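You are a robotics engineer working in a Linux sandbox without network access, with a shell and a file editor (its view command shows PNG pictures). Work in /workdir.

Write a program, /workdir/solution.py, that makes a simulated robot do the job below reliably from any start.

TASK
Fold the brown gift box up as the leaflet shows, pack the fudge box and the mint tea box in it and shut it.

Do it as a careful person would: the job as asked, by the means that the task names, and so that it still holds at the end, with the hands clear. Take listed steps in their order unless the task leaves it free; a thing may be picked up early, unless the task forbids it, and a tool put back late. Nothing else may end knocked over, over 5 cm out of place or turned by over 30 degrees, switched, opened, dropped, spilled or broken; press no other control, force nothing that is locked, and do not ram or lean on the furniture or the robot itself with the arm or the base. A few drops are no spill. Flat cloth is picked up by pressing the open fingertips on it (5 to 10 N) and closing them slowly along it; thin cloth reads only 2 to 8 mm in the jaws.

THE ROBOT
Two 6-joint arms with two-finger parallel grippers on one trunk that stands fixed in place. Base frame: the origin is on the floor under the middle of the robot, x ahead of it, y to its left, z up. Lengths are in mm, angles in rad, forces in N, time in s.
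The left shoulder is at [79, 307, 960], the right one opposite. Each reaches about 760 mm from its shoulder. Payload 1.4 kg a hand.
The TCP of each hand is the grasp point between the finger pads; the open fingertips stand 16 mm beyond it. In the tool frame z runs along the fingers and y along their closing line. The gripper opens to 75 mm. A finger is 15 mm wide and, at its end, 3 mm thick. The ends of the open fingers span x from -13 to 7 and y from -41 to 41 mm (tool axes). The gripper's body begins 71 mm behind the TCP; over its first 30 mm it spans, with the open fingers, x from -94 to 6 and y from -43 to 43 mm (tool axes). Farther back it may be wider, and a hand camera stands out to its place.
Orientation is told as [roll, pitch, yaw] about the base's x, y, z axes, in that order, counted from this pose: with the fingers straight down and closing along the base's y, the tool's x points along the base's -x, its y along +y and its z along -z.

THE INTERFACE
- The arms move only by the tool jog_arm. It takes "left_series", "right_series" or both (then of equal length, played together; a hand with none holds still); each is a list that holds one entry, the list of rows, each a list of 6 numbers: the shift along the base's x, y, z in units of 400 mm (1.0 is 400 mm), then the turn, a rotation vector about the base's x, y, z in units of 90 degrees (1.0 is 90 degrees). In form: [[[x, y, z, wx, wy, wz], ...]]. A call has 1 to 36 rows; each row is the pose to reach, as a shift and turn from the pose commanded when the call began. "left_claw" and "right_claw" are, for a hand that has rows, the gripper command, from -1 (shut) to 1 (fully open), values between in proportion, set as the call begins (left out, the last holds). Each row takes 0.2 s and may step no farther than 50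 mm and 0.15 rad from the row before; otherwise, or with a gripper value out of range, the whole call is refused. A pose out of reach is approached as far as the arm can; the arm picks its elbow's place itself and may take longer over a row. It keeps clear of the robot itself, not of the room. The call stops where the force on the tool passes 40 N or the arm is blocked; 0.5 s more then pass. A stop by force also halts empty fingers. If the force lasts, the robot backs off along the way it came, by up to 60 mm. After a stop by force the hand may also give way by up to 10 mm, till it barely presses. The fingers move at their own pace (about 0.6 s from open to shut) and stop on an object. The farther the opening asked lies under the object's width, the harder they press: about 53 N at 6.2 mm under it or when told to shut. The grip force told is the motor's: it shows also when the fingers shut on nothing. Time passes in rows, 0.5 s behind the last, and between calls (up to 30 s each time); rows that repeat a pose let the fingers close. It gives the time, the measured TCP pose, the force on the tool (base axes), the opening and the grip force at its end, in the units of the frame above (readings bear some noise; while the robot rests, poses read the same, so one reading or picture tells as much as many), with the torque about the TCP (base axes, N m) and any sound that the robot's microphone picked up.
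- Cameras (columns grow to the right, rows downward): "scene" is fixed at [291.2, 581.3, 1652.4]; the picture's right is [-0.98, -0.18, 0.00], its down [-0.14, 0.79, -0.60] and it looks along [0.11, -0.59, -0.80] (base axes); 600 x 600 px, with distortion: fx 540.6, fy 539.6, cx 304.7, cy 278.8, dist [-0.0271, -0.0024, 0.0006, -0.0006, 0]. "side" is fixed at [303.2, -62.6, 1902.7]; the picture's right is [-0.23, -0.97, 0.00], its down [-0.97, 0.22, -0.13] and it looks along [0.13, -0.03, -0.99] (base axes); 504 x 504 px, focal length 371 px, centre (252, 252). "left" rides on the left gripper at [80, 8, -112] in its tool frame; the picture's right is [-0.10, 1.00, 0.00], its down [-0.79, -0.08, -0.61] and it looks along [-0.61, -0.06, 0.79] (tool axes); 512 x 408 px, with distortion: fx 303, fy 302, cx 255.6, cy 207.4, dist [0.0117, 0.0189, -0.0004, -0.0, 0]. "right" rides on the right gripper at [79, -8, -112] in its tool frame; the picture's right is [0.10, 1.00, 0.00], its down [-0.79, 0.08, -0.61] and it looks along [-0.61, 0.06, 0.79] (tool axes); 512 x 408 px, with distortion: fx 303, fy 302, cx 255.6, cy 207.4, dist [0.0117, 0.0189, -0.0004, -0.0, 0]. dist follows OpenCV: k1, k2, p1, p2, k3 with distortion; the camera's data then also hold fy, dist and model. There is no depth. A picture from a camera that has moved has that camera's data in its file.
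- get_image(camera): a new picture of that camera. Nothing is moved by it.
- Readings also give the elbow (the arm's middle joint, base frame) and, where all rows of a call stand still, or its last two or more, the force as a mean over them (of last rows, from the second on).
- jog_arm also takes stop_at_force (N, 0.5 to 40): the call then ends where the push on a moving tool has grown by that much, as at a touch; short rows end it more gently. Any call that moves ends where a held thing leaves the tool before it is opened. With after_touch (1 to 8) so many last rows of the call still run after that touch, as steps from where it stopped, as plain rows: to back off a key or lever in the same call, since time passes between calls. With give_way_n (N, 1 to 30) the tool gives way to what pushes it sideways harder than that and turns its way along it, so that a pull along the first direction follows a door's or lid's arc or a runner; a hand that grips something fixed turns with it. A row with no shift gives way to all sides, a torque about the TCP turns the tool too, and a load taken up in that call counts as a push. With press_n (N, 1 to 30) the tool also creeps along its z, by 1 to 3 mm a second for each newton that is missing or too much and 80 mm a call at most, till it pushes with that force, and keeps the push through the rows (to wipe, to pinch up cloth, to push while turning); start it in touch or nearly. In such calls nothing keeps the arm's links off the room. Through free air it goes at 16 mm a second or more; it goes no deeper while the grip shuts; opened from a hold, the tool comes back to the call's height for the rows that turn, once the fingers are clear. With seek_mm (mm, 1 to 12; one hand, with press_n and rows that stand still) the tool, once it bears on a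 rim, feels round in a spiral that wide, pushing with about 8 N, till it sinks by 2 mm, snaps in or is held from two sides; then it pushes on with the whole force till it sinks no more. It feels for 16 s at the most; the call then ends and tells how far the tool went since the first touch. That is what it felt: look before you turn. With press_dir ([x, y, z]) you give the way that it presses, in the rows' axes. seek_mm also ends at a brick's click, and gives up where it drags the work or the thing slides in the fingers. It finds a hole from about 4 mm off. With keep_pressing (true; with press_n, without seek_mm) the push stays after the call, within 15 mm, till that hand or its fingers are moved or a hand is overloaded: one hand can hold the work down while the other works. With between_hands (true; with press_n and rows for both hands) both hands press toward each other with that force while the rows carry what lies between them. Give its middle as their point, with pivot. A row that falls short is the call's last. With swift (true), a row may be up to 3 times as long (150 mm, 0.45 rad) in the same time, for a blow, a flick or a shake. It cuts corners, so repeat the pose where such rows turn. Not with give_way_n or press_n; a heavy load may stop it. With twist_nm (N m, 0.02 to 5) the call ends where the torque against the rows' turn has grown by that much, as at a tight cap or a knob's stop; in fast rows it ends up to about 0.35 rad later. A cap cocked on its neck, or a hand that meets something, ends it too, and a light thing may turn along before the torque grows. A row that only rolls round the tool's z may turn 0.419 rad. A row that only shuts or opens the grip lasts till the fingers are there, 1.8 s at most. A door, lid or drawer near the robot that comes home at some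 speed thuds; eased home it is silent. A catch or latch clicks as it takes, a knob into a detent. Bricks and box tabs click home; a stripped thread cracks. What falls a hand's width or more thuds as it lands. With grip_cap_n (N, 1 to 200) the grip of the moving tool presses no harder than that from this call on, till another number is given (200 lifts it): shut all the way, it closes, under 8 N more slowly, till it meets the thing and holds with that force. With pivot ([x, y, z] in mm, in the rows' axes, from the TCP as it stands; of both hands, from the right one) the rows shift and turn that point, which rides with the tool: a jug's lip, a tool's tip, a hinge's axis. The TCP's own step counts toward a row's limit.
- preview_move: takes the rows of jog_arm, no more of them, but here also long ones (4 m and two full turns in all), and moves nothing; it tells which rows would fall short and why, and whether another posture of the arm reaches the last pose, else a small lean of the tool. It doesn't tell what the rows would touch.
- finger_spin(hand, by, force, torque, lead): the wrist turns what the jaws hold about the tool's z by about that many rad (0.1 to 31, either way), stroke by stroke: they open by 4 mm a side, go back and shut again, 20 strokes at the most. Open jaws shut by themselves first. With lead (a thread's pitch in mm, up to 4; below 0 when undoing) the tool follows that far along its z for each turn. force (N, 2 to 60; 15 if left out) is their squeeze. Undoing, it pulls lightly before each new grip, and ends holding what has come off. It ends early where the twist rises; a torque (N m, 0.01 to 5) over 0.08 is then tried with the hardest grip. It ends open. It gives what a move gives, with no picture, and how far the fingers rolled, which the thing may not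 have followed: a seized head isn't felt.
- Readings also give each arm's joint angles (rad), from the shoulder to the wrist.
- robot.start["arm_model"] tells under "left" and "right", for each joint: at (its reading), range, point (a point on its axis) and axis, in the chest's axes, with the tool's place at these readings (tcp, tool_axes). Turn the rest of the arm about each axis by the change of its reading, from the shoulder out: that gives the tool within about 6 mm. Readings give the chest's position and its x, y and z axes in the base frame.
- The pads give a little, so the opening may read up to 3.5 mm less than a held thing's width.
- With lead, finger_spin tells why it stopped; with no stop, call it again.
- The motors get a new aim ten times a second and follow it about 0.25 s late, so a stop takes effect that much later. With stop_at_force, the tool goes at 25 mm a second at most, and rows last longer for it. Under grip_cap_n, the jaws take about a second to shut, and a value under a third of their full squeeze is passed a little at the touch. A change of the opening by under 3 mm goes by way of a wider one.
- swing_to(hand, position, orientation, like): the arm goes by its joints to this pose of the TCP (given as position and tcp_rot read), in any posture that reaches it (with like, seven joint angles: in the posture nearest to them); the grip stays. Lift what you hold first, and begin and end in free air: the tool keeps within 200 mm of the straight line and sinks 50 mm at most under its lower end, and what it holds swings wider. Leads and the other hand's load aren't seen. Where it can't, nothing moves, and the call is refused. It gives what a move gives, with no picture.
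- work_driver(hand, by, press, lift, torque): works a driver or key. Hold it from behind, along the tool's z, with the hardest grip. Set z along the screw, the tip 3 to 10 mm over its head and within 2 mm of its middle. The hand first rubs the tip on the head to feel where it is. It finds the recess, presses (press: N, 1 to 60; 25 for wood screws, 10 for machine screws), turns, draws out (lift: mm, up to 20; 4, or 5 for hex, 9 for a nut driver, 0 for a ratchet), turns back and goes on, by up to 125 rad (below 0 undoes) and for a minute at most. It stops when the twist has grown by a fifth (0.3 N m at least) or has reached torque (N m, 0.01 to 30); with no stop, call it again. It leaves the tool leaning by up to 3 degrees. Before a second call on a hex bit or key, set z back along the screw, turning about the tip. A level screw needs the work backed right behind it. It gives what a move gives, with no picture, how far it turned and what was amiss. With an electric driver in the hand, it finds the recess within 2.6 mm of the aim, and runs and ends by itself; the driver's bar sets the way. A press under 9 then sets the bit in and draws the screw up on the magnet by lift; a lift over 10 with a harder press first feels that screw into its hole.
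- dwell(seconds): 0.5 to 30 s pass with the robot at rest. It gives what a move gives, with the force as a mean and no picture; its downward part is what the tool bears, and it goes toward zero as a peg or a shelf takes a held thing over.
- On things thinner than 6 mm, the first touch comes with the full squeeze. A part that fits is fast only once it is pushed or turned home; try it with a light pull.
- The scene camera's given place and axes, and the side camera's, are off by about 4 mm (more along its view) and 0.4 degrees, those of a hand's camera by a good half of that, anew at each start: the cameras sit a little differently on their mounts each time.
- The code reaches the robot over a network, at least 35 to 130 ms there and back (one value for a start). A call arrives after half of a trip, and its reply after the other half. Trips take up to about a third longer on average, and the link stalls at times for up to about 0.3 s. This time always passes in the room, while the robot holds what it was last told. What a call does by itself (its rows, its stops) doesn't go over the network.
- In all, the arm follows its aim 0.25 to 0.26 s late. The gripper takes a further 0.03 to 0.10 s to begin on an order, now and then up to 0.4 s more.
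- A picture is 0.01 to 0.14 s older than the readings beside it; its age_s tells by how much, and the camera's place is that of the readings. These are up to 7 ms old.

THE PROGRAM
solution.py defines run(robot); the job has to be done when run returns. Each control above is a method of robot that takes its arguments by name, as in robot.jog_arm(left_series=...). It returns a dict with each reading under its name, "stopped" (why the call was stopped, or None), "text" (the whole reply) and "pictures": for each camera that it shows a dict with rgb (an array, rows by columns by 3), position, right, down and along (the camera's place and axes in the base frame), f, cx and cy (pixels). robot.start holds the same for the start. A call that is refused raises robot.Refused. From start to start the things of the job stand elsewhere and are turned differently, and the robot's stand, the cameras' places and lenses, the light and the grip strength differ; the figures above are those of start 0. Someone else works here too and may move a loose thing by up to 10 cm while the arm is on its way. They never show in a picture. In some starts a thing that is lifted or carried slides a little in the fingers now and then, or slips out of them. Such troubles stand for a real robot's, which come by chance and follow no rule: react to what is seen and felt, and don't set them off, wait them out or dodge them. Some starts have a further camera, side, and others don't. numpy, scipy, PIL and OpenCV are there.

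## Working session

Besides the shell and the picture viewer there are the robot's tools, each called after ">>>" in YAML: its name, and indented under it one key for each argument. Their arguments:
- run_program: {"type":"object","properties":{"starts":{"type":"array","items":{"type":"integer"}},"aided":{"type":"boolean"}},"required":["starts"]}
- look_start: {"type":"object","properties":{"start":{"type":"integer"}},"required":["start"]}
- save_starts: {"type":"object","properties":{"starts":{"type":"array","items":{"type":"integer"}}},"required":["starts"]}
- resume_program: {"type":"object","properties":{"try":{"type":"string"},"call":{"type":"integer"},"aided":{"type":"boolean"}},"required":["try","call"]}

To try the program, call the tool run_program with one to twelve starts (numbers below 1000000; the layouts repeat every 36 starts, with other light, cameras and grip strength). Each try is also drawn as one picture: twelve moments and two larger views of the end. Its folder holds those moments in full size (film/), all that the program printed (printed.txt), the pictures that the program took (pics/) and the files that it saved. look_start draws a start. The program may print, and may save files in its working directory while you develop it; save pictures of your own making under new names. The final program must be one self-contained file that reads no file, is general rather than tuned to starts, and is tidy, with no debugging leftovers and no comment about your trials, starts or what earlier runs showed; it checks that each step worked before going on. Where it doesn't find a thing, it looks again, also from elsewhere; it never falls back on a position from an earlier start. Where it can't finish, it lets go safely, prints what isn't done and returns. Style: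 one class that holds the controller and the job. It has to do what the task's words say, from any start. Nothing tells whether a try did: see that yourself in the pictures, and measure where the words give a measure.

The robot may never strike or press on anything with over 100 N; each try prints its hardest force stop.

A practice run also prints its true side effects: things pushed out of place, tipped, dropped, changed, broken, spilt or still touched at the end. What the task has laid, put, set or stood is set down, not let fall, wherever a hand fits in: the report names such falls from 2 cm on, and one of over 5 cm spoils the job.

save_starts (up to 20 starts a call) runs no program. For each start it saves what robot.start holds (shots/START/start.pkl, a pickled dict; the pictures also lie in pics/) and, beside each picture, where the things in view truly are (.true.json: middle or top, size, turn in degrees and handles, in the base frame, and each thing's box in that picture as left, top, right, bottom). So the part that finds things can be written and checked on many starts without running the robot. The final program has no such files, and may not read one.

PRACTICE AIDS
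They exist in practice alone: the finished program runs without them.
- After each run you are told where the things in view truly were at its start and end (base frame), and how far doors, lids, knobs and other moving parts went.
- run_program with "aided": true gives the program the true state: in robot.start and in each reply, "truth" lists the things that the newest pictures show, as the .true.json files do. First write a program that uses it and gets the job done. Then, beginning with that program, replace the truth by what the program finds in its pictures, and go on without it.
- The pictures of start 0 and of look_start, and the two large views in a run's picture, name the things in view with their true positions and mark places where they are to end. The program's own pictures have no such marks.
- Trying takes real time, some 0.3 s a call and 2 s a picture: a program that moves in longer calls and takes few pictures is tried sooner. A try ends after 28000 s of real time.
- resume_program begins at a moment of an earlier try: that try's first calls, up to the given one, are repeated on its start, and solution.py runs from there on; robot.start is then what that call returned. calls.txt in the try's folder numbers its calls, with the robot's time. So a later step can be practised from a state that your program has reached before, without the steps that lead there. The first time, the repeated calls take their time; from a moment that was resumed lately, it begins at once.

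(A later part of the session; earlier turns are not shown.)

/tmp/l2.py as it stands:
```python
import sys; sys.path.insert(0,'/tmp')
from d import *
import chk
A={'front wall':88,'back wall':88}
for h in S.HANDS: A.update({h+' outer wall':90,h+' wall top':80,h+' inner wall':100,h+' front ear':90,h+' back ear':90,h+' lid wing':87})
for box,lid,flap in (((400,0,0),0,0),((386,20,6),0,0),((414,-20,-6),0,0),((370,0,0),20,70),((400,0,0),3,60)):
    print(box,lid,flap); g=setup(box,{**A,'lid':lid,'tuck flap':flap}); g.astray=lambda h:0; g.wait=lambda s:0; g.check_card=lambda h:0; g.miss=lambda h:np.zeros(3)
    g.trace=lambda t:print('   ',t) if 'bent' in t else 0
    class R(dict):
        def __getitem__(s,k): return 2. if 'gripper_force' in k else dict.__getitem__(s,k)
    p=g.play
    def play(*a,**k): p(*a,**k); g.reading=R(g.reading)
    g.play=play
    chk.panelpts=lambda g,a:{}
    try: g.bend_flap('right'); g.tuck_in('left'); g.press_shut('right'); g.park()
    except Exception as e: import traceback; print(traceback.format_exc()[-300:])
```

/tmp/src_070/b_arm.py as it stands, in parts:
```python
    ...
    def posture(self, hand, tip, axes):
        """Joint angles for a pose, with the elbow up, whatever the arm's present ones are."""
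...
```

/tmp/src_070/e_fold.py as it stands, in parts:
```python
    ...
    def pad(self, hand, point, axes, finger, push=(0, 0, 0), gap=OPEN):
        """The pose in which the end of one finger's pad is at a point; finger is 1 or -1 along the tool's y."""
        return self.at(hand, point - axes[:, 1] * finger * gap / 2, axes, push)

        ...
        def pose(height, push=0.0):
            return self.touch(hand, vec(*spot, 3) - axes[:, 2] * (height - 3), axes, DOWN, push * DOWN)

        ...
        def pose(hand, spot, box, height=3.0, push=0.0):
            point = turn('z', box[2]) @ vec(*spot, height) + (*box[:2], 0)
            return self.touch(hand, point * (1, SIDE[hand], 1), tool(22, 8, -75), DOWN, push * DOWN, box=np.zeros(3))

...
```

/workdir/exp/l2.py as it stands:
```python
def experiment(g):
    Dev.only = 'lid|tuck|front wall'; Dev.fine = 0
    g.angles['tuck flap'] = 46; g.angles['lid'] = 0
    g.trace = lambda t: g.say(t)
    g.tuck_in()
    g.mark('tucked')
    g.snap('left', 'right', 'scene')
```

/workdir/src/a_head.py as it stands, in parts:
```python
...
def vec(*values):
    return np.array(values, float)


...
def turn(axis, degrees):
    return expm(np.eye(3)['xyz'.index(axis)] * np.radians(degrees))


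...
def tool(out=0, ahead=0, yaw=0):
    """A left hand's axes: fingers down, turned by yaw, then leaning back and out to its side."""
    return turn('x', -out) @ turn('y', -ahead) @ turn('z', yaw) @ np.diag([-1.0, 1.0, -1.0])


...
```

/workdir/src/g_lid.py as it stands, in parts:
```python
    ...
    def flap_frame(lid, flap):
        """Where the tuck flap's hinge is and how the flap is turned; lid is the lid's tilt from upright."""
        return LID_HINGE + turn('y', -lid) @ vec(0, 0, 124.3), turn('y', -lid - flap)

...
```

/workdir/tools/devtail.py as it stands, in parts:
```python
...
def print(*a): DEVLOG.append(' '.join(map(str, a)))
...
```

```bash
cd /workdir && cat src/c_eye.py
```

```text
    # ------------------------------------------------------------------ the cameras

    def look(self, name):
        """A new picture with its camera's true place, and what its colours say about each pixel."""
        picture = self.robot.get_image(camera=name)['pictures'][name]
        axes = Rotation.from_matrix(np.c_[picture['right'], picture['down'], picture['along']]).as_matrix()
        view = SimpleNamespace(
            name=name, position=np.array(picture['position']), axes=axes, centre=vec(picture['cx'], picture['cy']),
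            focal=vec(picture['f'], picture.get('fy', picture['f'])), lens=picture.get('dist', np.zeros(5)))
        if name in HANDS:
            view.joints = self.joints(name)
            tip, axes = self.chain(name, self.motors(name))[:2]
            view.tip, view.tool, _ = self.true_pose(name)
            view.position = view.tip + view.tool @ (axes.T @ (view.position - tip) + self.arms[name].camera_shift)
            view.axes = view.tool @ axes.T @ view.axes
        else:
            view.tip = view.position
            view = self.shifted(view, self.fixed[name])
        red, green, blue = np.log(cv2.GaussianBlur(picture['rgb'].astype(np.float32), (0, 0), 0.7) + 4).transpose(2, 0, 1)
        warm, light, tint = red - blue, (red + green + blue) / 3, green - red
        view.clear = self.clear_of_arms(view, light.shape)
        if name not in self.tones:
            seen = view.clear & self.draw(view, [self.rectangle(300, 750, -450, 450)], light.shape)
            seen &= light > np.percentile(light[seen], 35) if seen.any() else False
            grey = seen & (warm < np.percentile(warm[seen], 15) + 0.15) if seen.any() else view.clear
            self.tones[name] = [np.median(layer[grey]) for layer in (warm, light, tint)]
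        warm, view.light, view.tint = (layer - tone for layer, tone in zip((warm, light, tint), self.tones[name]))
        colour = np.clip(view.light + 2.4, 0, 1)
        view.items = dict(zip(ITEMS, ((-2 * view.tint - np.clip(warm, 0, 1.1)) * colour > 0.16, view.tint * colour > 0.11)))
        view.warm = warm + 0.55 * np.clip(view.light, -0.9, 0)
        lit = view.clear & (view.light > -1.15)
        view.card = np.clip((view.warm - 0.22) / 0.14, -1, 1) * lit
        return view

    @staticmethod
    def shifted(view, change):
        """The view after its hand, or a fixed camera, has shifted and turned a little."""
        view, spin = copy(view), expm(change[3:])
        view.position = view.tip + change[:3] + spin @ (view.position - view.tip)
        view.axes = spin @ view.axes
        return view

    @staticmethod
    def project(view, points):
        """Pixels of points, and their depths."""
        seen = (points - view.position) @ view.axes
        depth = seen[..., 2]
        flat = seen[..., :2] / np.maximum(depth, 5)[..., None]
        square = np.minimum((flat ** 2).sum(-1, keepdims=True), 1.5)
        flat = flat * (1 + square * (view.lens[0] + square * view.lens[1]))
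        return flat * view.focal + view.centre, depth

    @staticmethod
    def rectangle(x0, x1, y0, y1):
        return np.array([(x0, y0, TABLE), (x1, y0, TABLE), (x1, y1, TABLE), (x0, y1, TABLE)], float)

    def draw(self, view, polygons, shape=None):
        """The pixels that these polygons cover."""
        mask = np.zeros(view.card.shape if shape is None else shape, np.uint8)
        for polygon in polygons:
            if np.linalg.norm(polygon[2] - polygon[0]) > 400:
                polygon = np.linspace(polygon, np.roll(polygon, -1, 0), 20, False, axis=1).reshape(-1, 3)
            pixels, depth = self.project(view, polygon)
            if (depth > 10).sum() > 2:
                cv2.fillPoly(mask, [np.round(pixels[depth > 10] * 8).astype(np.int32)], 1, shift=3)
        return mask > 0

    def cover(self, view, solid, mask=None):
        """Marks the pixels that a convex solid covers."""
        mask = np.zeros(view.card.shape, np.uint8) if mask is None else mask
        pixels, depth = self.project(view, solid)
        if (depth > 10).sum() > 2:
            cv2.fillConvexPoly(mask, cv2.convexHull(np.round(pixels[depth > 10] * 8).astype(np.int32)), 1, shift=3)
        return mask > 0

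    def clear_of_arms(self, view, shape):
        """The pixels that the robot's trunk, arms and fingers leave free."""
        mask = np.zeros(shape, np.uint8)
        self.cover(view, np.array([(x, y, z) for x in (-120, 25, 152) for y in range(-450, 451, 60) for z in TRUNK]), mask)
        for hand in HANDS:
            tip, axes, _ = self.true_pose(hand)
            _, _, axis, point = self.chain(hand, self.joints(hand))
            solids = [np.r_[FINGER * (1, 0, 1), FINGER][[0, 1, 2, k, 6, 7, 8, 9, k + 7, 13]] * (1, s, 1)
                      + (0, s * self.gap(hand) / 2, 0) for s in (1, -1) for k in (2, 3, 4, 5)]
            solids.append(np.array([(x, y, z) for x in (-94, 6) for y in (-46, 46) for z in (-85, -115)]))
            for solid in solids:
                self.cover(view, tip + solid @ axes.T, mask)
            if hand == view.name:
                continue
            wrist, camera = tip + axes @ vec(-44, 0, -125), tip + axes @ vec(80, 0, -128)
            elbow = point[2] + 55 * unit(np.cross(point[3] - point[2], axis[2]) * np.sign(axis[2] @ np.cross(
                point[2] - point[1], point[3] - point[2])))
            for start, end, radius in ((point[0], point[1], 60), (point[1], point[2], 48), (point[2], elbow, 52),
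                                       (elbow, point[3], 42), (point[3], wrist, 42), (wrist, camera, 12),
                                       (camera, camera, 26), (point[4], point[4] + 40 * SIDE[hand] * axis[4], 42)):
                for pixel, depth in zip(*self.project(view, np.linspace(start, end, 10))):
                    if depth > radius:
                        cv2.circle(mask, tuple(map(int, pixel)), int(view.focal[0] * radius / depth), 1, -1)
        return cv2.dilate(mask, np.ones((11, 11) if view.name in HANDS else (5, 5))) == 0

    def from_above(self, view, layer, height=0.0):
        """A picture's layer as a map of the plane at this height over the table."""
        pixels, depth = self.project(view, np.dstack([MAP_X, MAP_Y, np.full_like(MAP_X, TABLE + height)]))
        pixels = np.where(depth[..., None] > 20, pixels, -9).astype(np.float32)
        return cv2.remap(layer.astype(np.float32), pixels[..., 0], pixels[..., 1], cv2.INTER_LINEAR)

    @staticmethod
    def search(evidence, outlines, margin, yaws):
        """The x, y and yaw at which a shape, with a margin of something else round it, fits a map best."""
        half = int(max(np.abs(outline).max() for outline in outlines) * 1.1 / CELL) + margin + 2
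        best = -np.inf, None
        for yaw in yaws:
            inside = np.zeros((2 * half + 1,) * 2, np.uint8)
            for outline in outlines:
                cells = (outline[:, :2] @ turn('z', yaw)[:2, :2].T)[:, ::-1] / CELL + half
                cv2.fillPoly(inside, [np.round(cells * 8).astype(np.int32)], 1, shift=3)
            around = cv2.dilate(inside, np.ones((2 * margin + 1,) * 2)) - inside
            kernel = (inside / inside.sum() - around / max(around.sum(), 1)).astype(np.float32) / 2
            score = cv2.filter2D(evidence.astype(np.float32), -1, kernel, borderType=cv2.BORDER_CONSTANT)
            cell = np.unravel_index(score.argmax(), score.shape)
            if score[cell] > best[0]:
                best = score[cell], vec(MAP_X[cell], MAP_Y[cell], yaw)
        return best

    @staticmethod
    def climb(score, x, steps, rounds=4):
        """Pattern search for the best score, with steps that halve."""
        best = score(x)
        for steps in (np.diag(steps) / 2 ** k for k in range(rounds)):
            for _ in range(12):
                before = best
                for step in np.r_[steps, -steps]:
                    value = score(x + step)
                    if value > best:
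                        best, x = value, x + step
                if best == before:
                    break
        return x

    def find_edges(self, view, polygons, reach):
        """Points along the polygons' outline, and how far off the edge of card lies from each."""
        corners = np.vstack(polygons)
        offsets = np.cumsum([0] + [len(polygon) for polygon in polygons])
        following = np.concatenate([np.roll(np.arange(a, b), -1) for a, b in zip(offsets, offsets[1:])])
        counts = (np.linalg.norm(corners[following] - corners, axis=1) // 6).astype(int)
        first = np.repeat(np.arange(len(corners)), counts)
        share = np.concatenate([(np.arange(n) + 0.5) / n for n in counts if n])[:, None]
        blend = np.zeros((len(first), len(corners)))
        np.put_along_axis(blend, np.c_[first, following[first]], np.c_[1 - share, share], 1)
        pixels, depth = self.project(view, blend @ corners)
        along = self.project(view, blend @ corners + 0.01 * (corners[following] - corners)[first])[0] - pixels
        normal = along[:, ::-1] * (1, -1) / (np.linalg.norm(along, axis=1, keepdims=True) + 1e-9)

        def sample(layer, distances, outside=0.0):
            spots = pixels[:, None] + normal[:, None] * np.asarray(distances)[:, None]
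            return map_coordinates(layer.astype(np.float32), [spots[..., 1], spots[..., 0]], order=1, cval=outside)

        covered = self.draw(view, polygons)
        normal *= np.sign(sample(covered, [-2.5]) - sample(covered, [2.5]))
        keep = (depth > 40) & (sample(covered, [2.5, 5]).max(1) < 0.1) & (sample(view.clear, [-4, 0, 4]).min(1) > 0.9)
        blend, pixels, normal = blend[keep], pixels[keep], normal[keep]
        distances = np.arange(-reach - 3, reach + 3.1, 0.5)
        card, warm, light, clear = (sample(layer, distances) for layer in (view.card, view.warm, view.light, view.clear))
        inner, outer = slice(4, -8), slice(8, -4)
        score = (np.minimum(warm[:, inner], 0.5) - np.maximum(warm[:, outer], 0)) * 3
        score += np.clip(light[:, inner] - light[:, outer], 0, 0.6) * 1.5
        score *= (card[:, :-12] > 0.2) & (card[:, 12:] < 0.1) & (clear[:, :-12] > 0.9) & (clear[:, 12:] > 0.9)
        distances = distances[6:-6]
        peak = score.max(1, keepdims=True, initial=0)
        weight = np.clip(score - 0.6 * peak, 0, None) * (np.abs(distances - distances[score.argmax(1)][:, None]) < 2)
        offset = (weight * distances).sum(1) / (weight.sum(1) + 1e-9)
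        return blend, normal, (pixels * normal).sum(1) + offset, peak[:, 0] > 0.35

    def match(self, scene, x, spread, reaches, slack=None):
        """Fits x so that each outline in scene(x), a list of (view, polygons), lies on the edges seen.

        Gives x, what the pictures tell about it (inverse covariance) and the share of the outline found.
        """
        count = len(x)
        slack = [1e-3] * len(scene(x)) if slack is None else slack
        prior = np.diag(np.r_[spread, np.repeat(slack, 2)] ** -2.0)
        start, change = x, np.zeros(len(prior))
        for reach in reaches:
            edges = [self.find_edges(view, polygons, reach) for view, polygons in scene(x)]
            found = np.concatenate([edge[3] for edge in edges])

            def misses(x):
                return np.concatenate([(self.project(view, blend @ np.vstack(polygons))[0] * normal).sum(1) - target
                                       for (view, polygons), (blend, normal, target, _) in zip(scene(x), edges)])

            miss = misses(x)
            slope = np.zeros((len(miss), len(prior)))
            slope[:, :count] = np.array([(misses(x + step) - miss) / step.sum() for step in np.diag(spread) / 100]).T
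            rows = np.cumsum([0] + [len(edge[3]) for edge in edges])
            for i, edge in enumerate(edges):
                slope[rows[i]:rows[i + 1], count + 2 * i:count + 2 * i + 2] = edge[1]
            miss = miss - slope[:, :count] @ change[:count]
            for i in range(6):
                weight = 0.3 * found / (1 + ((miss + slope @ change) / max(reach / (2 + i), 0.7)) ** 2)
                told = slope.T @ (slope * weight[:, None])
                change = -np.linalg.solve(told + prior, slope.T @ (weight * miss))
            x = start + change[:count]
        hits = found & (np.abs(miss + slope @ change) < 1.5)
        return x, told[:count, :count], hits.sum() / (len(hits) + 15)

    # ------------------------------------------------------------------ the things on the table

    def panels(self, box=None, angles=None, level=1.5):
        """The outlines of the box's panels in the base frame; level is the depth within the card."""
        x, y, yaw = self.box if box is None else box
        angles = {**self.angles, **(angles or {})}
        frames, outlines = {None: (turn('z', yaw), vec(x, y, TABLE + 1.5))}, []
        for name, (parent, point, axis, outline) in PANELS.items():
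            rotation, shift = frames[parent]
            fold, point = expm(vec(*axis, 0) * np.radians(angles[name])), vec(*point, 0)
            frames[name] = rotation, shift = rotation @ fold, shift + rotation @ (point - fold @ point)
            outlines.append(np.c_[outline, np.full(len(outline), level - 1.5)] @ rotation.T + shift)
        return outlines

    def find_blank(self, views):
        """Finds the flat blank and gives how sure that is."""
        weights = [0.4 if view.name in HANDS else 1.0 for view in views]
        maps = [weight * self.from_above(view, view.card * (view.warm < 0.66)) for weight, view in zip(weights, views)]
        evidence = sum(maps) / np.maximum(sum(np.abs(layer) for layer in maps), 0.4)
        flat = [np.array(panel[3], float) for panel in PANELS.values()]
        score, box = self.search(evidence, flat, 4, np.arange(-180, 180, 5))
        self.box, _, _ = self.match(lambda box: [(view, self.panels(box, level=3)) for view in views], box,
                                    vec(20, 20, 5), (8, 5, 3, 3), [30 if view.name in HANDS else 3 for view in views])
        return score

    def align_fixed(self, views):
        """Sets each fixed camera so that it sees the flat blank where it is taken to be."""
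        flat = self.panels(level=3)
        for view in views:
            change, _, support = self.match(lambda x: [(self.shifted(view, x), flat)], np.zeros(6),
                                            vec(5, 5, 5, 0.008, 0.008, 0.008), (8, 5, 3, 3))
            if support > 0.3:
                self.fixed[view.name] = self.fixed[view.name] + change

    def learn_errors(self, view, sightings):
        """Learns from a hand's picture of the flat blank how its readings are off. Gives whether it fitted."""
        arm, flat = self.arms[view.name], self.panels(level=3)
        _, _, jacobian, effect = self.error_model(view.name, view.joints)
        play = jacobian @ jacobian.T * np.radians(0.2) ** 2 + np.diag(vec(0.5, 0.5, 0.5, 0.002, 0.002, 0.002) ** 2)
        doubt = effect @ arm.doubt @ effect.T + play
        spread, change = np.sqrt(np.diag(doubt)), np.zeros(6)
        if spread[3:].max() > 0.015:
            def overlap(x):
                inside = self.draw(self.shifted(view, x), flat)
                return 2 * view.card[inside].sum() - view.card[cv2.dilate(np.uint8(inside), np.ones((21, 21))) > 0].sum()

            change = self.climb(overlap, change, spread, 3)
        change, told, support = self.match(lambda x: [(self.shifted(view, x), flat)], change, 2 * spread, (14, 8, 5, 3, 3))
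        if support < 0.6:
            return False
        sightings.append((effect, effect @ arm.errors + change, np.linalg.solve(np.eye(6) + told @ play, told)))
        trust = np.ones(len(sightings))
        for _ in range(8):
            arm.doubt = np.linalg.inv(np.diag(HIDDEN ** -2.0) + sum(
                share * effect.T @ weight @ effect for share, (effect, _, weight) in zip(trust, sightings)))
            arm.errors = arm.doubt @ sum(
                share * effect.T @ weight @ seen for share, (effect, seen, weight) in zip(trust, sightings))
            trust = [1 / (1 + (seen - effect @ arm.errors) @ weight @ (seen - effect @ arm.errors) / 15)
                     for effect, seen, weight in sightings]
        return trust[-1] > 0.3

    def learn_fingertips(self, hand, views):
        """Finds where the camera sits against the open fingertips, from their corners in its pictures."""
        view, arm = views[-1], self.arms[hand]
        light = np.percentile([other.light for other in views], 70, axis=0).astype(np.float32)
        corners = np.array([(APEX[0], s * (self.gap(hand) / 2 + APEX[1]), 0) for s in (1, -1)]) @ view.tool.T + view.tip
        seen = []
        for x, y in self.project(view, corners)[0].astype(int):
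            window = cv2.resize(np.exp(light[y - 22:y + 22, x - 22:x + 22]), None, fx=4, fy=4, interpolation=cv2.INTER_CUBIC)
            dark = window < (np.median(window[:30]) + np.percentile(window[-30:], 10)) / 2
            labels = cv2.connectedComponents(np.uint8(dark))[1]
            rows, columns = np.nonzero(labels == np.bincount(labels[-1], labels[-1] > 0).argmax())
            top = rows < rows.min() + 8
            seen.append(vec(columns[top].mean(), rows[top].mean()) / 4 + (x - 22.375, y - 22.375))

        def miss(shift):
            return (self.project(view, corners - view.tool @ shift)[0] - seen).ravel()

        slope = np.array([miss(step) - miss(np.zeros(3)) for step in np.eye(3)]).T
        shift = -np.linalg.solve(slope.T @ slope + 0.1 * np.eye(3), slope.T @ miss(np.zeros(3)))
        if np.abs(shift).max() < 7 and np.abs(miss(shift)).max() < 2.5:
            arm.camera_shift = arm.camera_shift + shift
            arm.errors[15:18] -= shift

    def map_room(self, views):
        """Finds the table's edges, and the left front corner and the turn of the leaflet that stands on it."""
        seen = [self.from_above(view, view.clear) > 0.99 for view in views]
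        grey = sum(self.from_above(view, (view.card < -0.3) * 2.0 - 1) * mask for view, mask in zip(views, seen))
        grey = np.clip(grey / np.maximum(sum(seen), 1), -0.6, 0.6) - 0.05
        grey[self.footprint(self.panels(), 10)] = 0.5

        def best_run(profile):
            total = np.r_[0, np.cumsum(profile)]
            return np.unravel_index(np.triu(total[None] - total[:, None]).argmax(), (len(total),) * 2)

        front, back = best_run(grey[:, np.abs(MAP_Y[0]) < 350].sum(1))
        right, left = best_run(grey[front:front + int(350 / CELL)].sum(0))
        self.table = MAP_X[front, 0], MAP_X[back - 1, 0], MAP_Y[0, right], MAP_Y[0, left - 1]

        rises, counts = np.zeros_like(MAP_X), np.zeros_like(MAP_X)
        for view in views:
            paper = self.from_above(view, view.light + 0.5 * view.warm)
            usable = self.from_above(view, view.clear & (view.card < 0.7)) > 0.99
            usable = usable[:-3] & usable[3:]
            rises[1:-2] += (np.clip(paper[3:] - paper[:-3], 0, 0.35) - 0.12) * usable
            counts[1:-2] += usable
        rises = np.where(MAP_X > self.table[0] + 250, rises / (counts + 0.5), -0.1)
        rises[self.footprint(self.panels(), 0)] = -0.1
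        strip = np.array([(-4, LEAFLET[0] / 2), (4, LEAFLET[0] / 2), (4, -LEAFLET[0] / 2), (-4, -LEAFLET[0] / 2)])
        _, (x, y, yaw) = self.search(rises, [strip], 0, np.arange(-35, 35, 1.5))
        self.leaflet = vec(x - sin(yaw) * LEAFLET[0] / 2, y + cos(yaw) * LEAFLET[0] / 2, yaw)

    @staticmethod
    def footprint(polygons, margin):
        """The map's cells under these polygons or within the margin of them."""
        mask = np.zeros(MAP_X.shape, np.uint8)
        for polygon in polygons:
            cells = (polygon[:, 1::-1] - (MAP_Y[0, 0], MAP_X[0, 0])) / CELL
            cv2.fillPoly(mask, [np.round(cells * 8).astype(np.int32)], 1, shift=3)
        return cv2.distanceTransform(1 - mask, cv2.DIST_L2, 3) * CELL <= margin

    def leaflet_faces(self):
        """The leaflet's foot and its leaning board."""
        width, depth, height = LEAFLET
        foot = np.array([(0, 0, 0), (depth, 0, 0), (depth, -width, 0), (0, -width, 0)])
        board = np.array([(0, 0, 0), (0.53 * height, 0, height), (0.53 * height, -width, height), (0, -width, 0)])
        return [face @ turn('z', self.leaflet[2]).T + (*self.leaflet[:2], TABLE) for face in (foot, board)]

    def look_at_table(self, names=None):
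        """Pictures in which only what has the bare table behind it counts."""
        views = [self.look(name) for name in names or (*HANDS, *self.fixed)]
        for view in views:
            size = np.ones((13, 13) if view.name in HANDS else (5, 5))
            bare = self.draw(view, [self.rectangle(*self.table)]) & ~self.draw(view, self.leaflet_faces())
            view.clear &= cv2.erode(np.uint8(bare), size) > 0
            view.card = view.card * view.clear * (view.tint > -0.45)
        return views

    def measure(self, *hinges, by=None, views=None, wide=False):
        """Measures where the box stands, as one hand sees it if that is named, and the angles of these hinges.

        Gives the share of the box's outline that was found.
        """
        views = views or self.look_at_table()

        def outlines(x):
            return self.panels(x[:3], dict(zip(hinges, x[3:])))

        def overlap(x):
            polygons = outlines(x)
            return sum(view.card[self.draw(view, polygons)].sum() / (3 if view.name in HANDS else 1) for view in views)

        x = np.r_[self.box, [self.angles[name] for name in hinges]]
        if wide:
            seeds = [x + np.r_[dx, dy, yaw, np.zeros(len(hinges))] for yaw in (-30, -15, 0, 15, 30)
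                     for dx in range(-120, 121, 30) for dy in range(-120, 121, 30)]
            x = max(seeds, key=overlap)
        x = self.climb(overlap, x, np.r_[16, 16, 4, [16] * len(hinges)], 3)
        x, _, support = self.match(lambda x: [(view, polygons) for polygons in [outlines(x)] for view in views], x,
                                   np.r_[5, 5, 2, [6] * len(hinges)], (5, 3, 3),
                                   [0.5 if view.name == by else 3.0 if view.name in HANDS else 0.7 for view in views])
        self.box = x[:3]
        self.angles.update(zip(hinges, x[3:]))
        return support

    def shows(self, views, name, instead):
        """How far the pictures speak for a hinge's supposed angle (1) or for another one instead (-1)."""
        supposed, other = self.panels(), self.panels(angles={name: instead})
        votes = np.concatenate([((self.draw(view, supposed) * 1.0 - self.draw(view, other)) * view.card).ravel()
                                / (3 if view.name in HANDS else 1) for view in views])
        return votes.sum() / (np.abs(votes).sum() + 30)

    @staticmethod
    def item_corners(name, place, height=0.0):
        return (CORNERS * ITEMS[name]) @ turn('z', place[2]).T + (*place[:2], TABLE + height)

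    def spot_item(self, name, views):
        """Where on the table a small box lies in these pictures, or None."""
        maps = [cv2.morphologyEx(self.from_above(view, view.items[name] & view.clear, 15), cv2.MORPH_CLOSE, np.ones((5, 5)))
                for view in views]
        seen = sum(self.from_above(view, view.clear, 15) for view in views)
        evidence = (2 * np.clip(1.5 * sum(maps) / np.maximum(seen, 0.7), 0, 1) - 1) * np.minimum(seen, 1)
        evidence[~self.footprint([self.rectangle(*self.table)], 20)] = -1
        outline = (CORNERS * ITEMS[name])[[0, 2, 6, 4]]
        score, place = self.search(evidence, [outline], 3, np.arange(-90, 90, 6))
        return place if score > 0.4 else None

    def fit_item(self, name, view, corners, x, steps):
        """Fits x so that the solid corners(x) covers a small box in a picture. Also gives how well it does."""
        pixels = cv2.morphologyEx(np.uint8(view.items[name] & view.clear), cv2.MORPH_OPEN, np.ones((3, 3)))
        labels = cv2.connectedComponents(cv2.dilate(pixels, np.ones((15, 15))))[1] * pixels
        votes = np.bincount(labels[self.cover(view, corners(x))], minlength=2)[1:]
        if votes.max() < 100:
            return x, 0.0
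        blob = cv2.findNonZero(np.uint8(np.isin(labels, 1 + np.flatnonzero(votes > 0.1 * votes.max()))))
        shape = cv2.fillConvexPoly(np.zeros_like(pixels), cv2.convexHull(blob), 1) > 0
        known = view.clear & (shape | (view.light < 0.35))
        evidence = (2.0 * shape - 1) * known
        x = self.climb(lambda x: evidence[self.cover(view, corners(x))].sum(), x, steps, 5)
        model = self.cover(view, corners(x))
        return x, (model & shape & known).sum() / ((model | shape) & known).sum()
```

```bash
cd /workdir && cat tools/devtail.py; echo ------; cat /tmp/d.py; echo -----; cat /tmp/chk.py | head -60; diff /tmp/src_070/h_job.py src/h_job.py; diff /tmp/src_070/a_head.py src/a_head.py
```

```text
# ======== development harness
import pickle, base64, traceback, zlib
np.set_printoptions(suppress=True, precision=1, linewidth=200)
import builtins
DEVLOG = []
def print(*a): DEVLOG.append(' '.join(map(str, a)))
class Tap:
    def __init__(s, robot, n=0):
        s.r = robot; s.Refused = robot.Refused; s.start = robot.start; s.n = n; s.log = []; s.truth = {}; s.note(robot.start); s.job = None
    def note(s, rep):
        for t in rep.get('truth') or []: s.truth[t['name'].replace('brown gift box ', '')] = t
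    def __getattr__(s, name):
        def call(**kw):
            rep = getattr(s.r, name)(**kw); s.n += 1; s.note(rep)
            slim = dict(rep); slim['pictures'] = {k: {a: b for a, b in p.items() if a != 'rgb'} for k, p in (rep.get('pictures') or {}).items()}
            s.log.append((s.n, name, kw, slim, s.job.state() if name == 'get_image' else None))
            if name != 'get_image':
                extra = [l for l in rep['text'].split('\n') if l.strip() and not any(k in l for k in ('time_s', '_position', 'tcp_rot', 'ft_force', '_moment', 'finger_gap', 'gripper_force', 'joint angles', '_elbow', 'joints allow', 'chest ', 'stops so far', 'mean', 'head pan'))]
                if extra: print(f'   #{s.n} NOTE', str(extra)[:300])
            return rep
        return call
def short(n): return ''.join(w[0].upper() if w in HANDS else w[:2] for w in n.split())
class Dev(GiftBoxPacker):
    failures = 0; load = None; marks = {}; unsure = False; clicks = 0; fine = 0; only = ''
    def state(s): return pickle.dumps({k: v for k, v in s.__dict__.items() if k not in ('robot', 'reading', 'views')} | {'reading': {k: v for k, v in s.reading.items() if k not in ('pictures', 'truth', 'arm_model')}})
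    def mark(s, name):
        s.marks[name] = (s.robot.n, s.state(), dict(s.robot.truth)); print(f'== {name} call {s.robot.n} t={s.reading["time_s"]:.0f}', s.true())
    def true(s):
        T = s.robot.truth; b = T.get('brown gift box')
        return ' '.join(f"{short(n)}={t['now']:.{s.fine}f}" for n, t in sorted(T.items()) if 'now' in t and abs(t['now']) > 1.5 and re.search(s.only, n)) + (f" box{[int(x) for x in b['centre']]}{b['yaw'] + 90:.0f}/{b['tilt']}" if b else '')
    def say(s, tag='', hands=HANDS):
        out = []
        for h in hands:
            tip, R, _ = s.true_pose(h); t2, R2, _ = s.true_pose(h, s.arms[h].aim); m = turn('z', -s.box[2]) * vec(1, SIDE[h], 1)[:, None]
            out.append(f"{h[0].upper()}{s.place_of(h).round().astype(int)} e{(m @ (tip - t2)).round().astype(int)} a{np.degrees(np.linalg.norm(logm(R @ R2.T))):.0f} F{(m @ s.reading[h + '_ft_force']).round().astype(int)} g{s.gap(h):.1f}")
        print(f'#{s.robot.n}', tag, ' '.join(out), '|', s.true())
    def trace(s, tag): s.say(tag, [h for h in HANDS if s.arms[h].push[2] > -10 and s.place_of(h)[1] < 290] or HANDS)
    def measure(s, *hinges, **kw):
        b = s.box.copy(); sup = GiftBoxPacker.measure(s, *hinges, **kw)
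        print(f'#{s.robot.n} EST {sup:.2f} {s.box} d{s.box - b}', ' '.join(f'{short(n)}={s.angles[n]:.0f}' for n in hinges), '|', s.true()); return sup
    est = measure
    def shows(s, views, name, instead):
        v = GiftBoxPacker.shows(s, views, name, instead); t = s.robot.truth.get(name, {}).get('now')
        print(f'#{s.robot.n} SHOWS {name} {v:.2f} true {t}')
        if t is not None and (v < (0.4 if name == 'lid' else -0.45)) != (abs(t - instead) < abs(t - s.angles[name])): SUMMARY.append(f'(shows {short(name)} {v:.2f} true {t:.0f})')
        return v if t is None or not TRUTH_CHECKS else 1.0 if abs(t - instead) > abs(t - s.angles[name]) else -1.0
    def items_true(s): return ' '.join(f"{n[0]}{[int(x) for x in t['centre']]}{t['yaw']:.0f}/{t['tilt']}" for n in ITEMS for t in [s.robot.truth.get(n)] if t)
    def attempt(s, what, step, *a):
        def logged(*a):
            try: step(*a)
            except Exception as e:
                where = '<'.join([f.name for f in traceback.extract_tb(e.__traceback__) if f.name not in ('logged', 'move', 'play')][::-1][:3])
                SUMMARY.append(f'[{s.index} #{s.robot.n} {where}: {str(e)[:90]}]'); s.say('FAIL ' + where); s.fails += 1
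                if s.fails >= MAX_FAILS: raise SystemError('enough')
                raise
        s.index = [st[0] for st in s.steps()].index(what); s.mark(str(s.index)); print('   ', what, s.items_true())
        return GiftBoxPacker.attempt(s, what, logged, *a)
    fails = 0
    def run_from(s, first, last=99):
        for st in s.steps()[first:last]:
            if not s.attempt(*st): return SUMMARY.append('GAVE UP')
        s.mark('end'); SUMMARY.append('DONE')
    def snap(s, *names):
        for n in names: s.robot.get_image(camera=n) if n in HANDS or n in s.fixed else None
SUMMARY = []; VERBOSE = False; TRUTH_CHECKS = False; MAX_FAILS = 5
def run(robot):
    if RESUME:
        n, st, T = pickle.loads(zlib.decompress(base64.b64decode(RESUME[min(RESUME, key=lambda t: abs(t - robot.start['time_s']))])))
        g = Dev.__new__(Dev); g.__dict__.update(pickle.loads(st)); g.robot = Tap(robot, n); g.robot.truth = T | g.robot.truth
    else:
        g = Dev(Tap(robot))
    g.robot.job = g
    for a in g.arms.values(): a.__dict__.setdefault('rise', 0.0); a.__dict__.setdefault('bears', np.zeros(3))
    try: experiment(g)
    except Exception as e: print(traceback.format_exc()[-700:]); g.say('died'); SUMMARY.append('DIED ' + repr(e)[:80])
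    finally:
        open('dev.txt', 'w').write('\n'.join(DEVLOG)); builtins.print('\n'.join(DEVLOG) if VERBOSE else ' '.join(SUMMARY))
        pickle.dump(dict(log=g.robot.log, marks=g.marks, end=g.state()), open('log.pkl', 'wb'))
------
import sys; sys.path.insert(0,'/workdir/tools')
from chk import *
def setup(box,angles={},verbose=True):
    g=watch(dry(14),verbose); g.box=vec(*box); g.angles.update(angles)
    g.gap=lambda h:67.; g.mark=g.say=g.snap=lambda *a:None
    g.hover(S.PARK); g.trace=lambda t:g.frame(str(t)); return g
def go(g,name):
    exec(open(f'/workdir/exp/{name}.py').read(),S.__dict__)
    try: S.experiment(g)
    except Exception as e: import traceback; print(traceback.format_exc()[-500:])
    print('frames',len(FRAMES),'secs',g.robot.rows*.2)
if __name__=='__main__':
    g=setup((353,30,23),{'front wall':20,'back wall':14}); go(g,sys.argv[1])
-----
175,183d174
<     def turn_flap(self):
<         self.survey()
<         self.hold_lid('left', 3)
<         self.bend_flap('left')
<         self.survey()
<         self.measure_lid()
<         if self.angles['tuck flap'] < 50:
<             raise RuntimeError('the tuck flap springs back')
< 
189c180,182
<         self.measure_lid()
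---
>         if self.angles['tuck flap']:
>             self.measure_lid()
>         self.bend_flap('right')
190a184
>         self.press_shut('right')
211,212c205
<             ('bend the tuck flap', self.turn_flap),
<             ('shut the lid', self.shut_lid),
---
>             ('tuck the flap in and shut the lid', self.shut_lid),
234c227
<         for self.failures in range(3):
---
>         for _ in range(3):
58,61c58,59
< # The way of the hand that shuts the lid: the lid's tilt, the tuck flap's bend, how far from its hinge the finger
< # meets it, how far the hand's tilt lags behind the lid's, and the push against the lid's inside and toward its hinge.
< TUCKING = [(0, 65, 37, -10, 0, 0), (4, 90, 34, 3, -0.3, 1.7), (3, 113, 36, 11, 0.7, 3), (12, 118, 43, 21, -0.7, 3.5)]
< CLOSING = [(lid, 118, 43, 21, -2.2, down) for lid, down in ((24, 3.8), (38, 3.3), (52, 2.6), (62, 2.2), (71, 2))]
---
> # While the lid is carried down: its tilt, and the push toward its hinge.
> CLOSING = [(24, 3.8), (38, 3.3), (52, 2.6), (62, 2.2), (71, 2.0)]
163d160
<         self.failures = 0cat: /tmp/chk.py: No such file or directory
```

```bash
cd /workdir && cat tools/chk.py; python3 /tmp/l2.py 2>&1 | cut -c1-200 | tail -60
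```

```text
"""offline clearance checks and drawings"""
from dev import *
from scipy.spatial import cKDTree, ConvexHull
vec,tool,turn,cos,sin,unit=S.vec,S.tool,S.turn,S.cos,S.sin,S.unit
def hullpts(P,d=4):
    H=ConvexHull(P,qhull_options='QJ'); out=[]
    for t in H.simplices:
        a,b,c=P[t]; n=int(max(np.linalg.norm(b-a),np.linalg.norm(c-a),np.linalg.norm(c-b))/d)+1
        i,j=np.meshgrid(np.arange(n+1),np.arange(n+1)); m=i+j<=n
        out.append(a+np.outer(i[m]/n,b-a)+np.outer(j[m]/n,c-a))
    return np.unique(np.round(np.vstack(out)/2)*2,axis=0)
F=S.FINGER
FS=[np.r_[F*(1,0,1),F][[0,1,2,k,6,7,8,9,k+7,13]] for k in (2,)]+[np.array([(x,y*t,z) for x,t,z in ((7,12,-40),(-42,12,-40),(-66,17,-57),(-94,22,-66),(-94,22,-87),(7,22,-87)) for y in (0,1)],float)]
FS[0]=np.array([(x,y*t,z) for x,t,z in ((7,3,0),(-8,3,0),(-42,12,-40),(7,12,-40)) for y in (0,1)],float)
FP=np.vstack([hullpts(f) for f in FS]); BODY=np.array([(x,y,z) for x in (-94,6) for y in (-43,43) for z in (-87,-112)],float); BP=hullpts(BODY,6)
def parts(g,hand,q,gap):
    tip,axes,_=g.true_pose(hand,q); _,_,axis,point=g.chain(hand,q); W=lambda P:tip+P@axes.T
    out={}
    for s,n in ((1,'f+'),(-1,'f-')):
        P=FP*(1,s,1)+(0,s*gap/2,0); far=P[:,2]<-14
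        out[n]=(W(P[far]),0); out['tip'+n[1]]=(W(P[~far]),0)
    out['body']=(W(BP),0)
    wrist,cam=W(vec(-44,0,-125)),W(vec(80,0,-128))
    elbow=point[2]+55*unit(np.cross(point[3]-point[2],axis[2])*np.sign(axis[2]@np.cross(point[2]-point[1],point[3]-point[2])))
    for n,a,b,r in (('upper',point[1],point[2],42),('fore',elbow,point[3],36),('j4',point[3],point[4],36),('wrist',point[4],W(vec(-44,0,-140)),33),('stalk',wrist,cam,5),('cam',cam,cam,16),('j5',point[4]-40*axis[4],point[4]+42*axis[4],35)):
        out[n]=(np.linspace(a,b,12),r)
    return out
def polypts(P,d=3):
    n=np.cross(P[1]-P[0],P[2]-P[0]); e1=unit(P[1]-P[0]); e2=unit(np.cross(n,e1)); Q=np.c_[(P-P[0])@e1,(P-P[0])@e2].astype(np.float32)
    G=np.array([(x,y) for x in np.arange(Q[:,0].min(),Q[:,0].max(),d) for y in np.arange(Q[:,1].min(),Q[:,1].max(),d) if cv2.pointPolygonTest(Q,(float(x),float(y)),False)>=0]).reshape(-1,2)
    return np.vstack([P[0]+np.outer(G[:,0],e1)+np.outer(G[:,1],e2),np.linspace(P,np.roll(P,-1,0),40).reshape(-1,3)])
def sh(n): return ''.join(w[0].upper() if w in S.HANDS else w[:2] for w in n.split())
LOC={}
def panelpts(g,angles):
    out={}
    for (n,pn),P in zip(S.PANELS.items(),g.panels(angles=angles)):
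        O=np.c_[np.array(pn[3],float),np.zeros(len(P))]
        if n not in LOC: LOC[n]=polypts(O)
        A=np.linalg.lstsq(np.c_[O[:,:2],np.ones(len(O))],P,rcond=None)[0]
        out[n]=np.c_[LOC[n][:,:2],np.ones(len(LOC[n]))]@A
    return out
def trunk(X): return np.linalg.norm(np.clip(np.c_[X[:,0]-150,np.abs(X[:,2]-825)-15,np.abs(X[:,1])-450],0,None),axis=1).min()
FRAMES=[]
def check(g,tag,poses,angles=None,lim=6,qs=None,draw=True):
    """poses: hand -> (pose, gap)"""
    msg=[];P={};Q={}
    for h,(pose,gap) in poses.items():
        q=qs[h] if qs else g.posture(h,*pose[:2])
        if q is None: msg.append(f'{h} UNREACHABLE'); continue
        L=g.arms[h].limits; m=np.degrees(np.minimum(q-L[:,0],L[:,1]-q)); msg.append(f'{h[0]} j{m.argmin()+1}:{m.min():.0f}')
        P[h]=parts(g,h,q,gap); Q[h]=(q,gap)
    pp={n:cKDTree(x) for n,x in panelpts(g,angles).items()}
    for h,ps in P.items():
        for n,(X,r) in ps.items():
            z=X[:,2].min()-r-740
            if z<lim and not (n[:3]=='tip' and z>-2.5): msg.append(f'{h[0]}.{n}/table {z:.0f}')
            for pn,T in pp.items():
                d=T.query(X,distance_upper_bound=r+lim+2)[0].min()-r-1.5
                if d<lim: msg.append(f'{h[0]}.{n}/{sh(pn)} {d:.0f}')
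            d=trunk(X)-r
            if d<30 and n not in('upper',): msg.append(f'{h[0]}.{n}/trunk {d:.0f}')
    if len(P)==2:
        best=min((cKDTree(X).query(Y)[0].min()-r-s,n,m) for n,(X,r) in P['left'].items() for m,(Y,s) in P['right'].items())
        if best[0]<50: msg.append(f'ARMS {best[1]}/{best[2]} {best[0]:.0f}')
    print(tag,'|',', '.join(msg))
    if draw: FRAMES.append((tag,g.box.copy(),g.panels(angles=angles),P))
def render(frames=None,views=((-60,25),),w=400,cols=4,span=620,path='/workdir/v/a.png'):
    ims=[]
    for tag,box,polys,P in frames or FRAMES:
        for az,el in views:
            d=turn('z',box[2]+az)@vec(cos(el),0,-sin(el)); r=unit(np.cross(d,(0,0,1))); up=np.cross(r,d); c=vec(box[0],box[1],830); k=w/span
            pr=lambda X:np.c_[(X-c)@r*k+w/2,w*.4-(X-c)@up*k]
            im=np.full((int(w*.75),w,3),235,np.uint8); items=[]
            for p in polys: items.append(((p.mean(0)-c)@d+(300 if p[:,2].max()<745 else 0),'p',p,None))
            for h,ps in P.items():
                for n,(X,rad) in ps.items():
                    if n in('upper',): continue
                    items.append(((X.mean(0)-c)@d,'s',X,(rad,(160,90,60) if h=='left' else (60,60,170))))
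            for _,t,X,e in sorted(items,key=lambda x:-x[0]):
                ov=im.copy()
                if t=='p': q=pr(X).astype(np.int32); cv2.fillPoly(ov,[q],(120,170,210)); col=(40,70,110)
                else:
                    q=pr(X); col=e[1]
                    if e[0]: q=(q[:,None]+e[0]*k*np.c_[np.cos(np.arange(0,6.3,.4)),np.sin(np.arange(0,6.3,.4))]).reshape(-1,2)
                    q=cv2.convexHull(q.astype(np.int32)); cv2.fillPoly(ov,[q],tuple(x+60 for x in col))
                im=cv2.addWeighted(im,.35,ov,.65,0); cv2.polylines(im,[q],True,col,1,cv2.LINE_AA)
            cv2.putText(im,tag,(4,14),0,.45,(0,0,0)); ims.append(im)
    sheet(ims,cols,path=path)

def watch(g,verbose=True,panels=True):
    """checks every call of a dry run: joint margins, trunk, other arm (aimed and commanded poses), panels"""
    play=g.play; gaps={h:g.gap(h) for h in S.HANDS}; g.calls=0; g.warn=[]
    def cmd(h,q,push): return q+push@g.true_pose(h,q)[2][:3]/S.STIFFNESS
    def thin(ps): return {n:(X if r else X[::4],r) for n,(X,r) in ps.items()}
    def p2(paths,gp=None,**o):
        gaps.update(gp or {}); n=len(next(iter(paths.values()))); worst={}; hit={}
        pp={k:cKDTree(x) for k,x in panelpts(g,None).items()} if panels else {}
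        def note(k,d,w):
            if d<worst.get(k,(1e9,))[0]: worst[k]=(d,w)
        for i in sorted({*range(0,n,2),n-1}):
            st={h:paths[h][i] if h in paths else (g.arms[h].aim,g.arms[h].push) for h in S.HANDS}
            for kind in ('aim','cmd'):
                if kind=='cmd' and not any(np.any(p) for _,p in st.values()): continue
                Q={h:q if kind=='aim' else cmd(h,q,p) for h,(q,p) in st.items()}; P={h:thin(parts(g,h,Q[h],gaps[h])) for h in Q}
                for h in paths:
                    L=g.arms[h].limits; m=np.degrees(np.minimum(Q[h]-L[:,0],L[:,1]-Q[h])); note('joint',m.min(),f'{h[0]}{m.argmin()+1}')
                    for nm,(X,r) in P[h].items():
                        if nm!='upper': note('trunk',trunk(X)-r,f'{h[0]}.{nm}/{kind}')
                        if kind=='aim':
                            if nm[:3]!='tip': note('table',X[:,2].min()-r-740,f'{h[0]}.{nm}')
                            for pn,T in pp.items():
                                d=T.query(X,distance_upper_bound=r+8)[0].min()-r-1.5
                                if d<3 and nm[:3]!='tip': hit[f'{h[0]}.{nm}/{sh(pn)}']=1
                A={h:(np.vstack([X for X,r in P[h].values()]),np.concatenate([[r]*len(X) for X,r in P[h].values()]),sum([[k]*len(X) for k,(X,r) in P[h].items()],[])) for h in P}
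                from scipy.spatial.distance import cdist
                D=cdist(A['left'][0],A['right'][0])-A['left'][1][:,None]-A['right'][1]; a,b=np.unravel_index(D.argmin(),D.shape); note('arms',D[a,b],f"{A['left'][2][a]}/{A['right'][2][b]}/{kind}")
        play(paths,gp,**o); g.calls+=1
        lim=dict(joint=8,trunk=32,table=4,arms=30); msg=[f'{k} {d:.0f} {w}' for k,(d,w) in worst.items() if d<lim[k]]+list(hit)
        if msg:
            fr=sys._getframe(1); names=[]
            while fr and len(names)<3:
                if fr.f_code.co_name not in('move','swing','<module>'): names.append(fr.f_code.co_name)
                fr=fr.f_back
            g.warn.append(msg)
            if verbose: print(f'call {g.calls}','<'.join(names[:2]),':',', '.join(msg))
    g.play=p2; g.measure=lambda *a,**k:1.0
    def frame(tag,angles=None): FRAMES.append((tag,g.box.copy(),g.panels(angles=angles),{h:parts(g,h,g.arms[h].aim,gaps[h]) for h in S.HANDS}))
    g.frame=frame; return g
def drawparts(g,v,im,hands=S.HANDS,k=1):
    for h in hands:
        for n,(X,r) in parts(g,h,g.joints(h),g.gap(h)).items():
            q,d=g.project(v,X)
            if d.min()<30: continue
            if r: q=(q[:,None]+(r*v.focal[0]/d)[:,None,None]*np.c_[np.cos(np.arange(0,6.3,.3)),np.sin(np.arange(0,6.3,.3))]).reshape(-1,2)
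            cv2.polylines(im,[cv2.convexHull((q*k).astype(np.int32))],True,(0,255,255),1,cv2.LINE_AA)
    return im

from scipy.spatial.distance import cdist
def cloud(g,h,pose,gap,cmd=False,q=None):
    q=g.posture(h,*pose[:2]) if q is None else q
    if q is None: return None
    if cmd: q=q+pose[2]@g.true_pose(h,q)[2][:3]/S.STIFFNESS
    L=g.arms[h].limits; ps={n:(X if r else X[::6],r) for n,(X,r) in parts(g,h,q,gap).items() if n!='upper'}
    return types.SimpleNamespace(q=q,X=np.vstack([X for X,r in ps.values()]),r=np.concatenate([[r]*len(X) for X,r in ps.values()]),n=np.array(sum([[k]*len(X) for k,(X,r) in ps.items()],[])),margin=np.degrees(np.minimum(q-L[:,0],L[:,1]-q)).min())
def apart(a,b): return (cdist(a.X,b.X)-a.r[:,None]-b.r).min()
def ctrunk(a): return (np.linalg.norm(np.clip(np.c_[a.X[:,0]-150,np.abs(a.X[:,2]-825)-15,np.abs(a.X[:,1])-450],0,None),axis=1)-a.r).min()
def ctable(a): m=~np.char.startswith(a.n,'tip'); return (a.X[m,2]-a.r[m]).min()-740
def cpanel(a,T,skiptip=False):
    m=~np.char.startswith(a.n,'tip') if skiptip else slice(None); return (T.query(a.X[m])[0]-a.r[m]).min()-1.5
(400, 0, 0) 0 0
call 1 hover<setup : joint 7 r4
right'); g.tuck_in('left'); g.press_shut('right'); g.park()
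         ~~~~~~~~~~~^^^^^^^^^
  File "sol", line 1352, in bend_flap
  File "sol", line 1331, in hold_lid
  File "sol", line 1326, in straddle_flap
  File "sol", line 251, in move
RuntimeError: the right arm cannot reach [ 460. -209. 1005.]

(386, 20, 6) 0 0
call 1 hover<setup : joint 7 r4
right'); g.tuck_in('left'); g.press_shut('right'); g.park()
         ~~~~~~~~~~~^^^^^^^^^
  File "sol", line 1352, in bend_flap
  File "sol", line 1331, in hold_lid
  File "sol", line 1326, in straddle_flap
  File "sol", line 251, in move
RuntimeError: the right arm cannot reach [ 447. -205.  996.]

(414, -20, -6) 0 0
call 1 hover<setup : joint 7 r4
right'); g.tuck_in('left'); g.press_shut('right'); g.park()
         ~~~~~~~~~~~^^^^^^^^^
  File "sol", line 1352, in bend_flap
  File "sol", line 1331, in hold_lid
  File "sol", line 1326, in straddle_flap
  File "sol", line 251, in move
RuntimeError: the right arm cannot reach [ 477. -214. 1018.]

(370, 0, 0) 20 70
call 1 hover<setup : joint 7 r4
5, in <module>
    try: g.bend_flap('right'); g.tuck_in('left'); g.press_shut('right'); g.park()
         ~~~~~~~~~~~^^^^^^^^^
  File "sol", line 1359, in bend_flap
  File "sol", line 1326, in straddle_flap
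  File "sol", line 251, in move
RuntimeError: the right arm cannot reach [ 315. -186.  944.]

(400, 0, 0) 3 60
call 1 hover<setup : joint 7 r4
call 4 play<bend_flap : joint 2 r4
ecent call last):
  File "/tmp/l2.py", line 15, in <module>
    try: g.bend_flap('right'); g.tuck_in('left'); g.press_shut('right'); g.park()
         ~~~~~~~~~~~^^^^^^^^^
  File "sol", line 1364, in bend_flap
  File "sol", line 251, in move
RuntimeError: the right arm cannot reach [395. -31. 902.]
```

```bash
cd /workdir && cat > /tmp/l3.py <<'EOF'
import sys; sys.path.insert(0,'/tmp')
from d import *
g=dry(14); g.leaflet=vec(900,0,0); g.table=(0,0,-2000,0)
def marg(h,pose):
    q=g.posture(h,*pose[:2])
    if q is None: return ' -- '
    L=g.arms[h].limits; m=np.degrees(np.minimum(q-L[:,0],L[:,1]-q)); return f'{m.argmin()+1}:{m.min():2.0f}'
def pressing(h,lid,flap,most,out,gap=36,v=35):
    hinge, rotation = g.flap_frame(lid, flap)
    point, axes = hinge + rotation @ vec(1.5, v, 39), turn('y', -most) @ tool(out, 0, -90)
    return g.pad(h, point - 7 * axes[:, 0], axes, 1, (0,0,0), gap)
print(np.degrees(g.arms['right'].limits).round())
for x in (385,400,415,430,450):
  for y in (0,):
    g.box=vec(x,y,0)
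    for out in (45,55,65):
        print(x,y,out,' '.join(f'{m}[{marg("right",pressing("right",8,104,m,out))}]' for m in (64,70,76,82,88,94,100)))
EOF
python3 /tmp/l3.py
```

```text
[[-148.  173.]
 [ -88.  118.]
 [   2.  175.]
 [ -88.   88.]
 [   2.  178.]
 [-118.  118.]]
385 0 45 64[3:18] 70[3:16] 76[4: 4] 82[ -- ] 88[ -- ] 94[ -- ] 100[ -- ]
385 0 55 64[3:16] 70[4:11] 76[ -- ] 82[ -- ] 88[ -- ] 94[ -- ] 100[ -- ]
385 0 65 64[4:16] 70[4: 6] 76[ -- ] 82[ -- ] 88[ -- ] 94[ -- ] 100[ -- ]
400 0 45 64[3:21] 70[4:18] 76[4: 5] 82[ -- ] 88[ -- ] 94[ -- ] 100[ -- ]
400 0 55 64[3:19] 70[4:12] 76[ -- ] 82[ -- ] 88[ -- ] 94[ -- ] 100[ -- ]
400 0 65 64[4:18] 70[4: 8] 76[ -- ] 82[ -- ] 88[ -- ] 94[ -- ] 100[ -- ]
415 0 45 64[3:23] 70[4:19] 76[4: 7] 82[ -- ] 88[ -- ] 94[ -- ] 100[ -- ]
415 0 55 64[3:22] 70[4:14] 76[4: 4] 82[ -- ] 88[ -- ] 94[ -- ] 100[ -- ]
415 0 65 64[4:20] 70[4:11] 76[4: 2] 82[ -- ] 88[ -- ] 94[ -- ] 100[ -- ]
430 0 45 64[3:26] 70[4:21] 76[4: 9] 82[ -- ] 88[ -- ] 94[ -- ] 100[ -- ]
430 0 55 64[3:25] 70[4:16] 76[4: 6] 82[ -- ] 88[ -- ] 94[ -- ] 100[ -- ]
430 0 65 64[4:22] 70[4:13] 76[4: 4] 82[ -- ] 88[ -- ] 94[ -- ] 100[ -- ]
450 0 45 64[3:30] 70[4:23] 76[4:12] 82[ -- ] 88[ -- ] 94[ -- ] 100[ -- ]
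450 0 55 64[4:29] 70[4:19] 76[4: 9] 82[ -- ] 88[ -- ] 94[ -- ] 100[ -- ]
450 0 65 64[4:24] 70[4:16] 76[4: 8] 82[ -- ] 88[ -- ] 94[ -- ] 100[ -- ]
```

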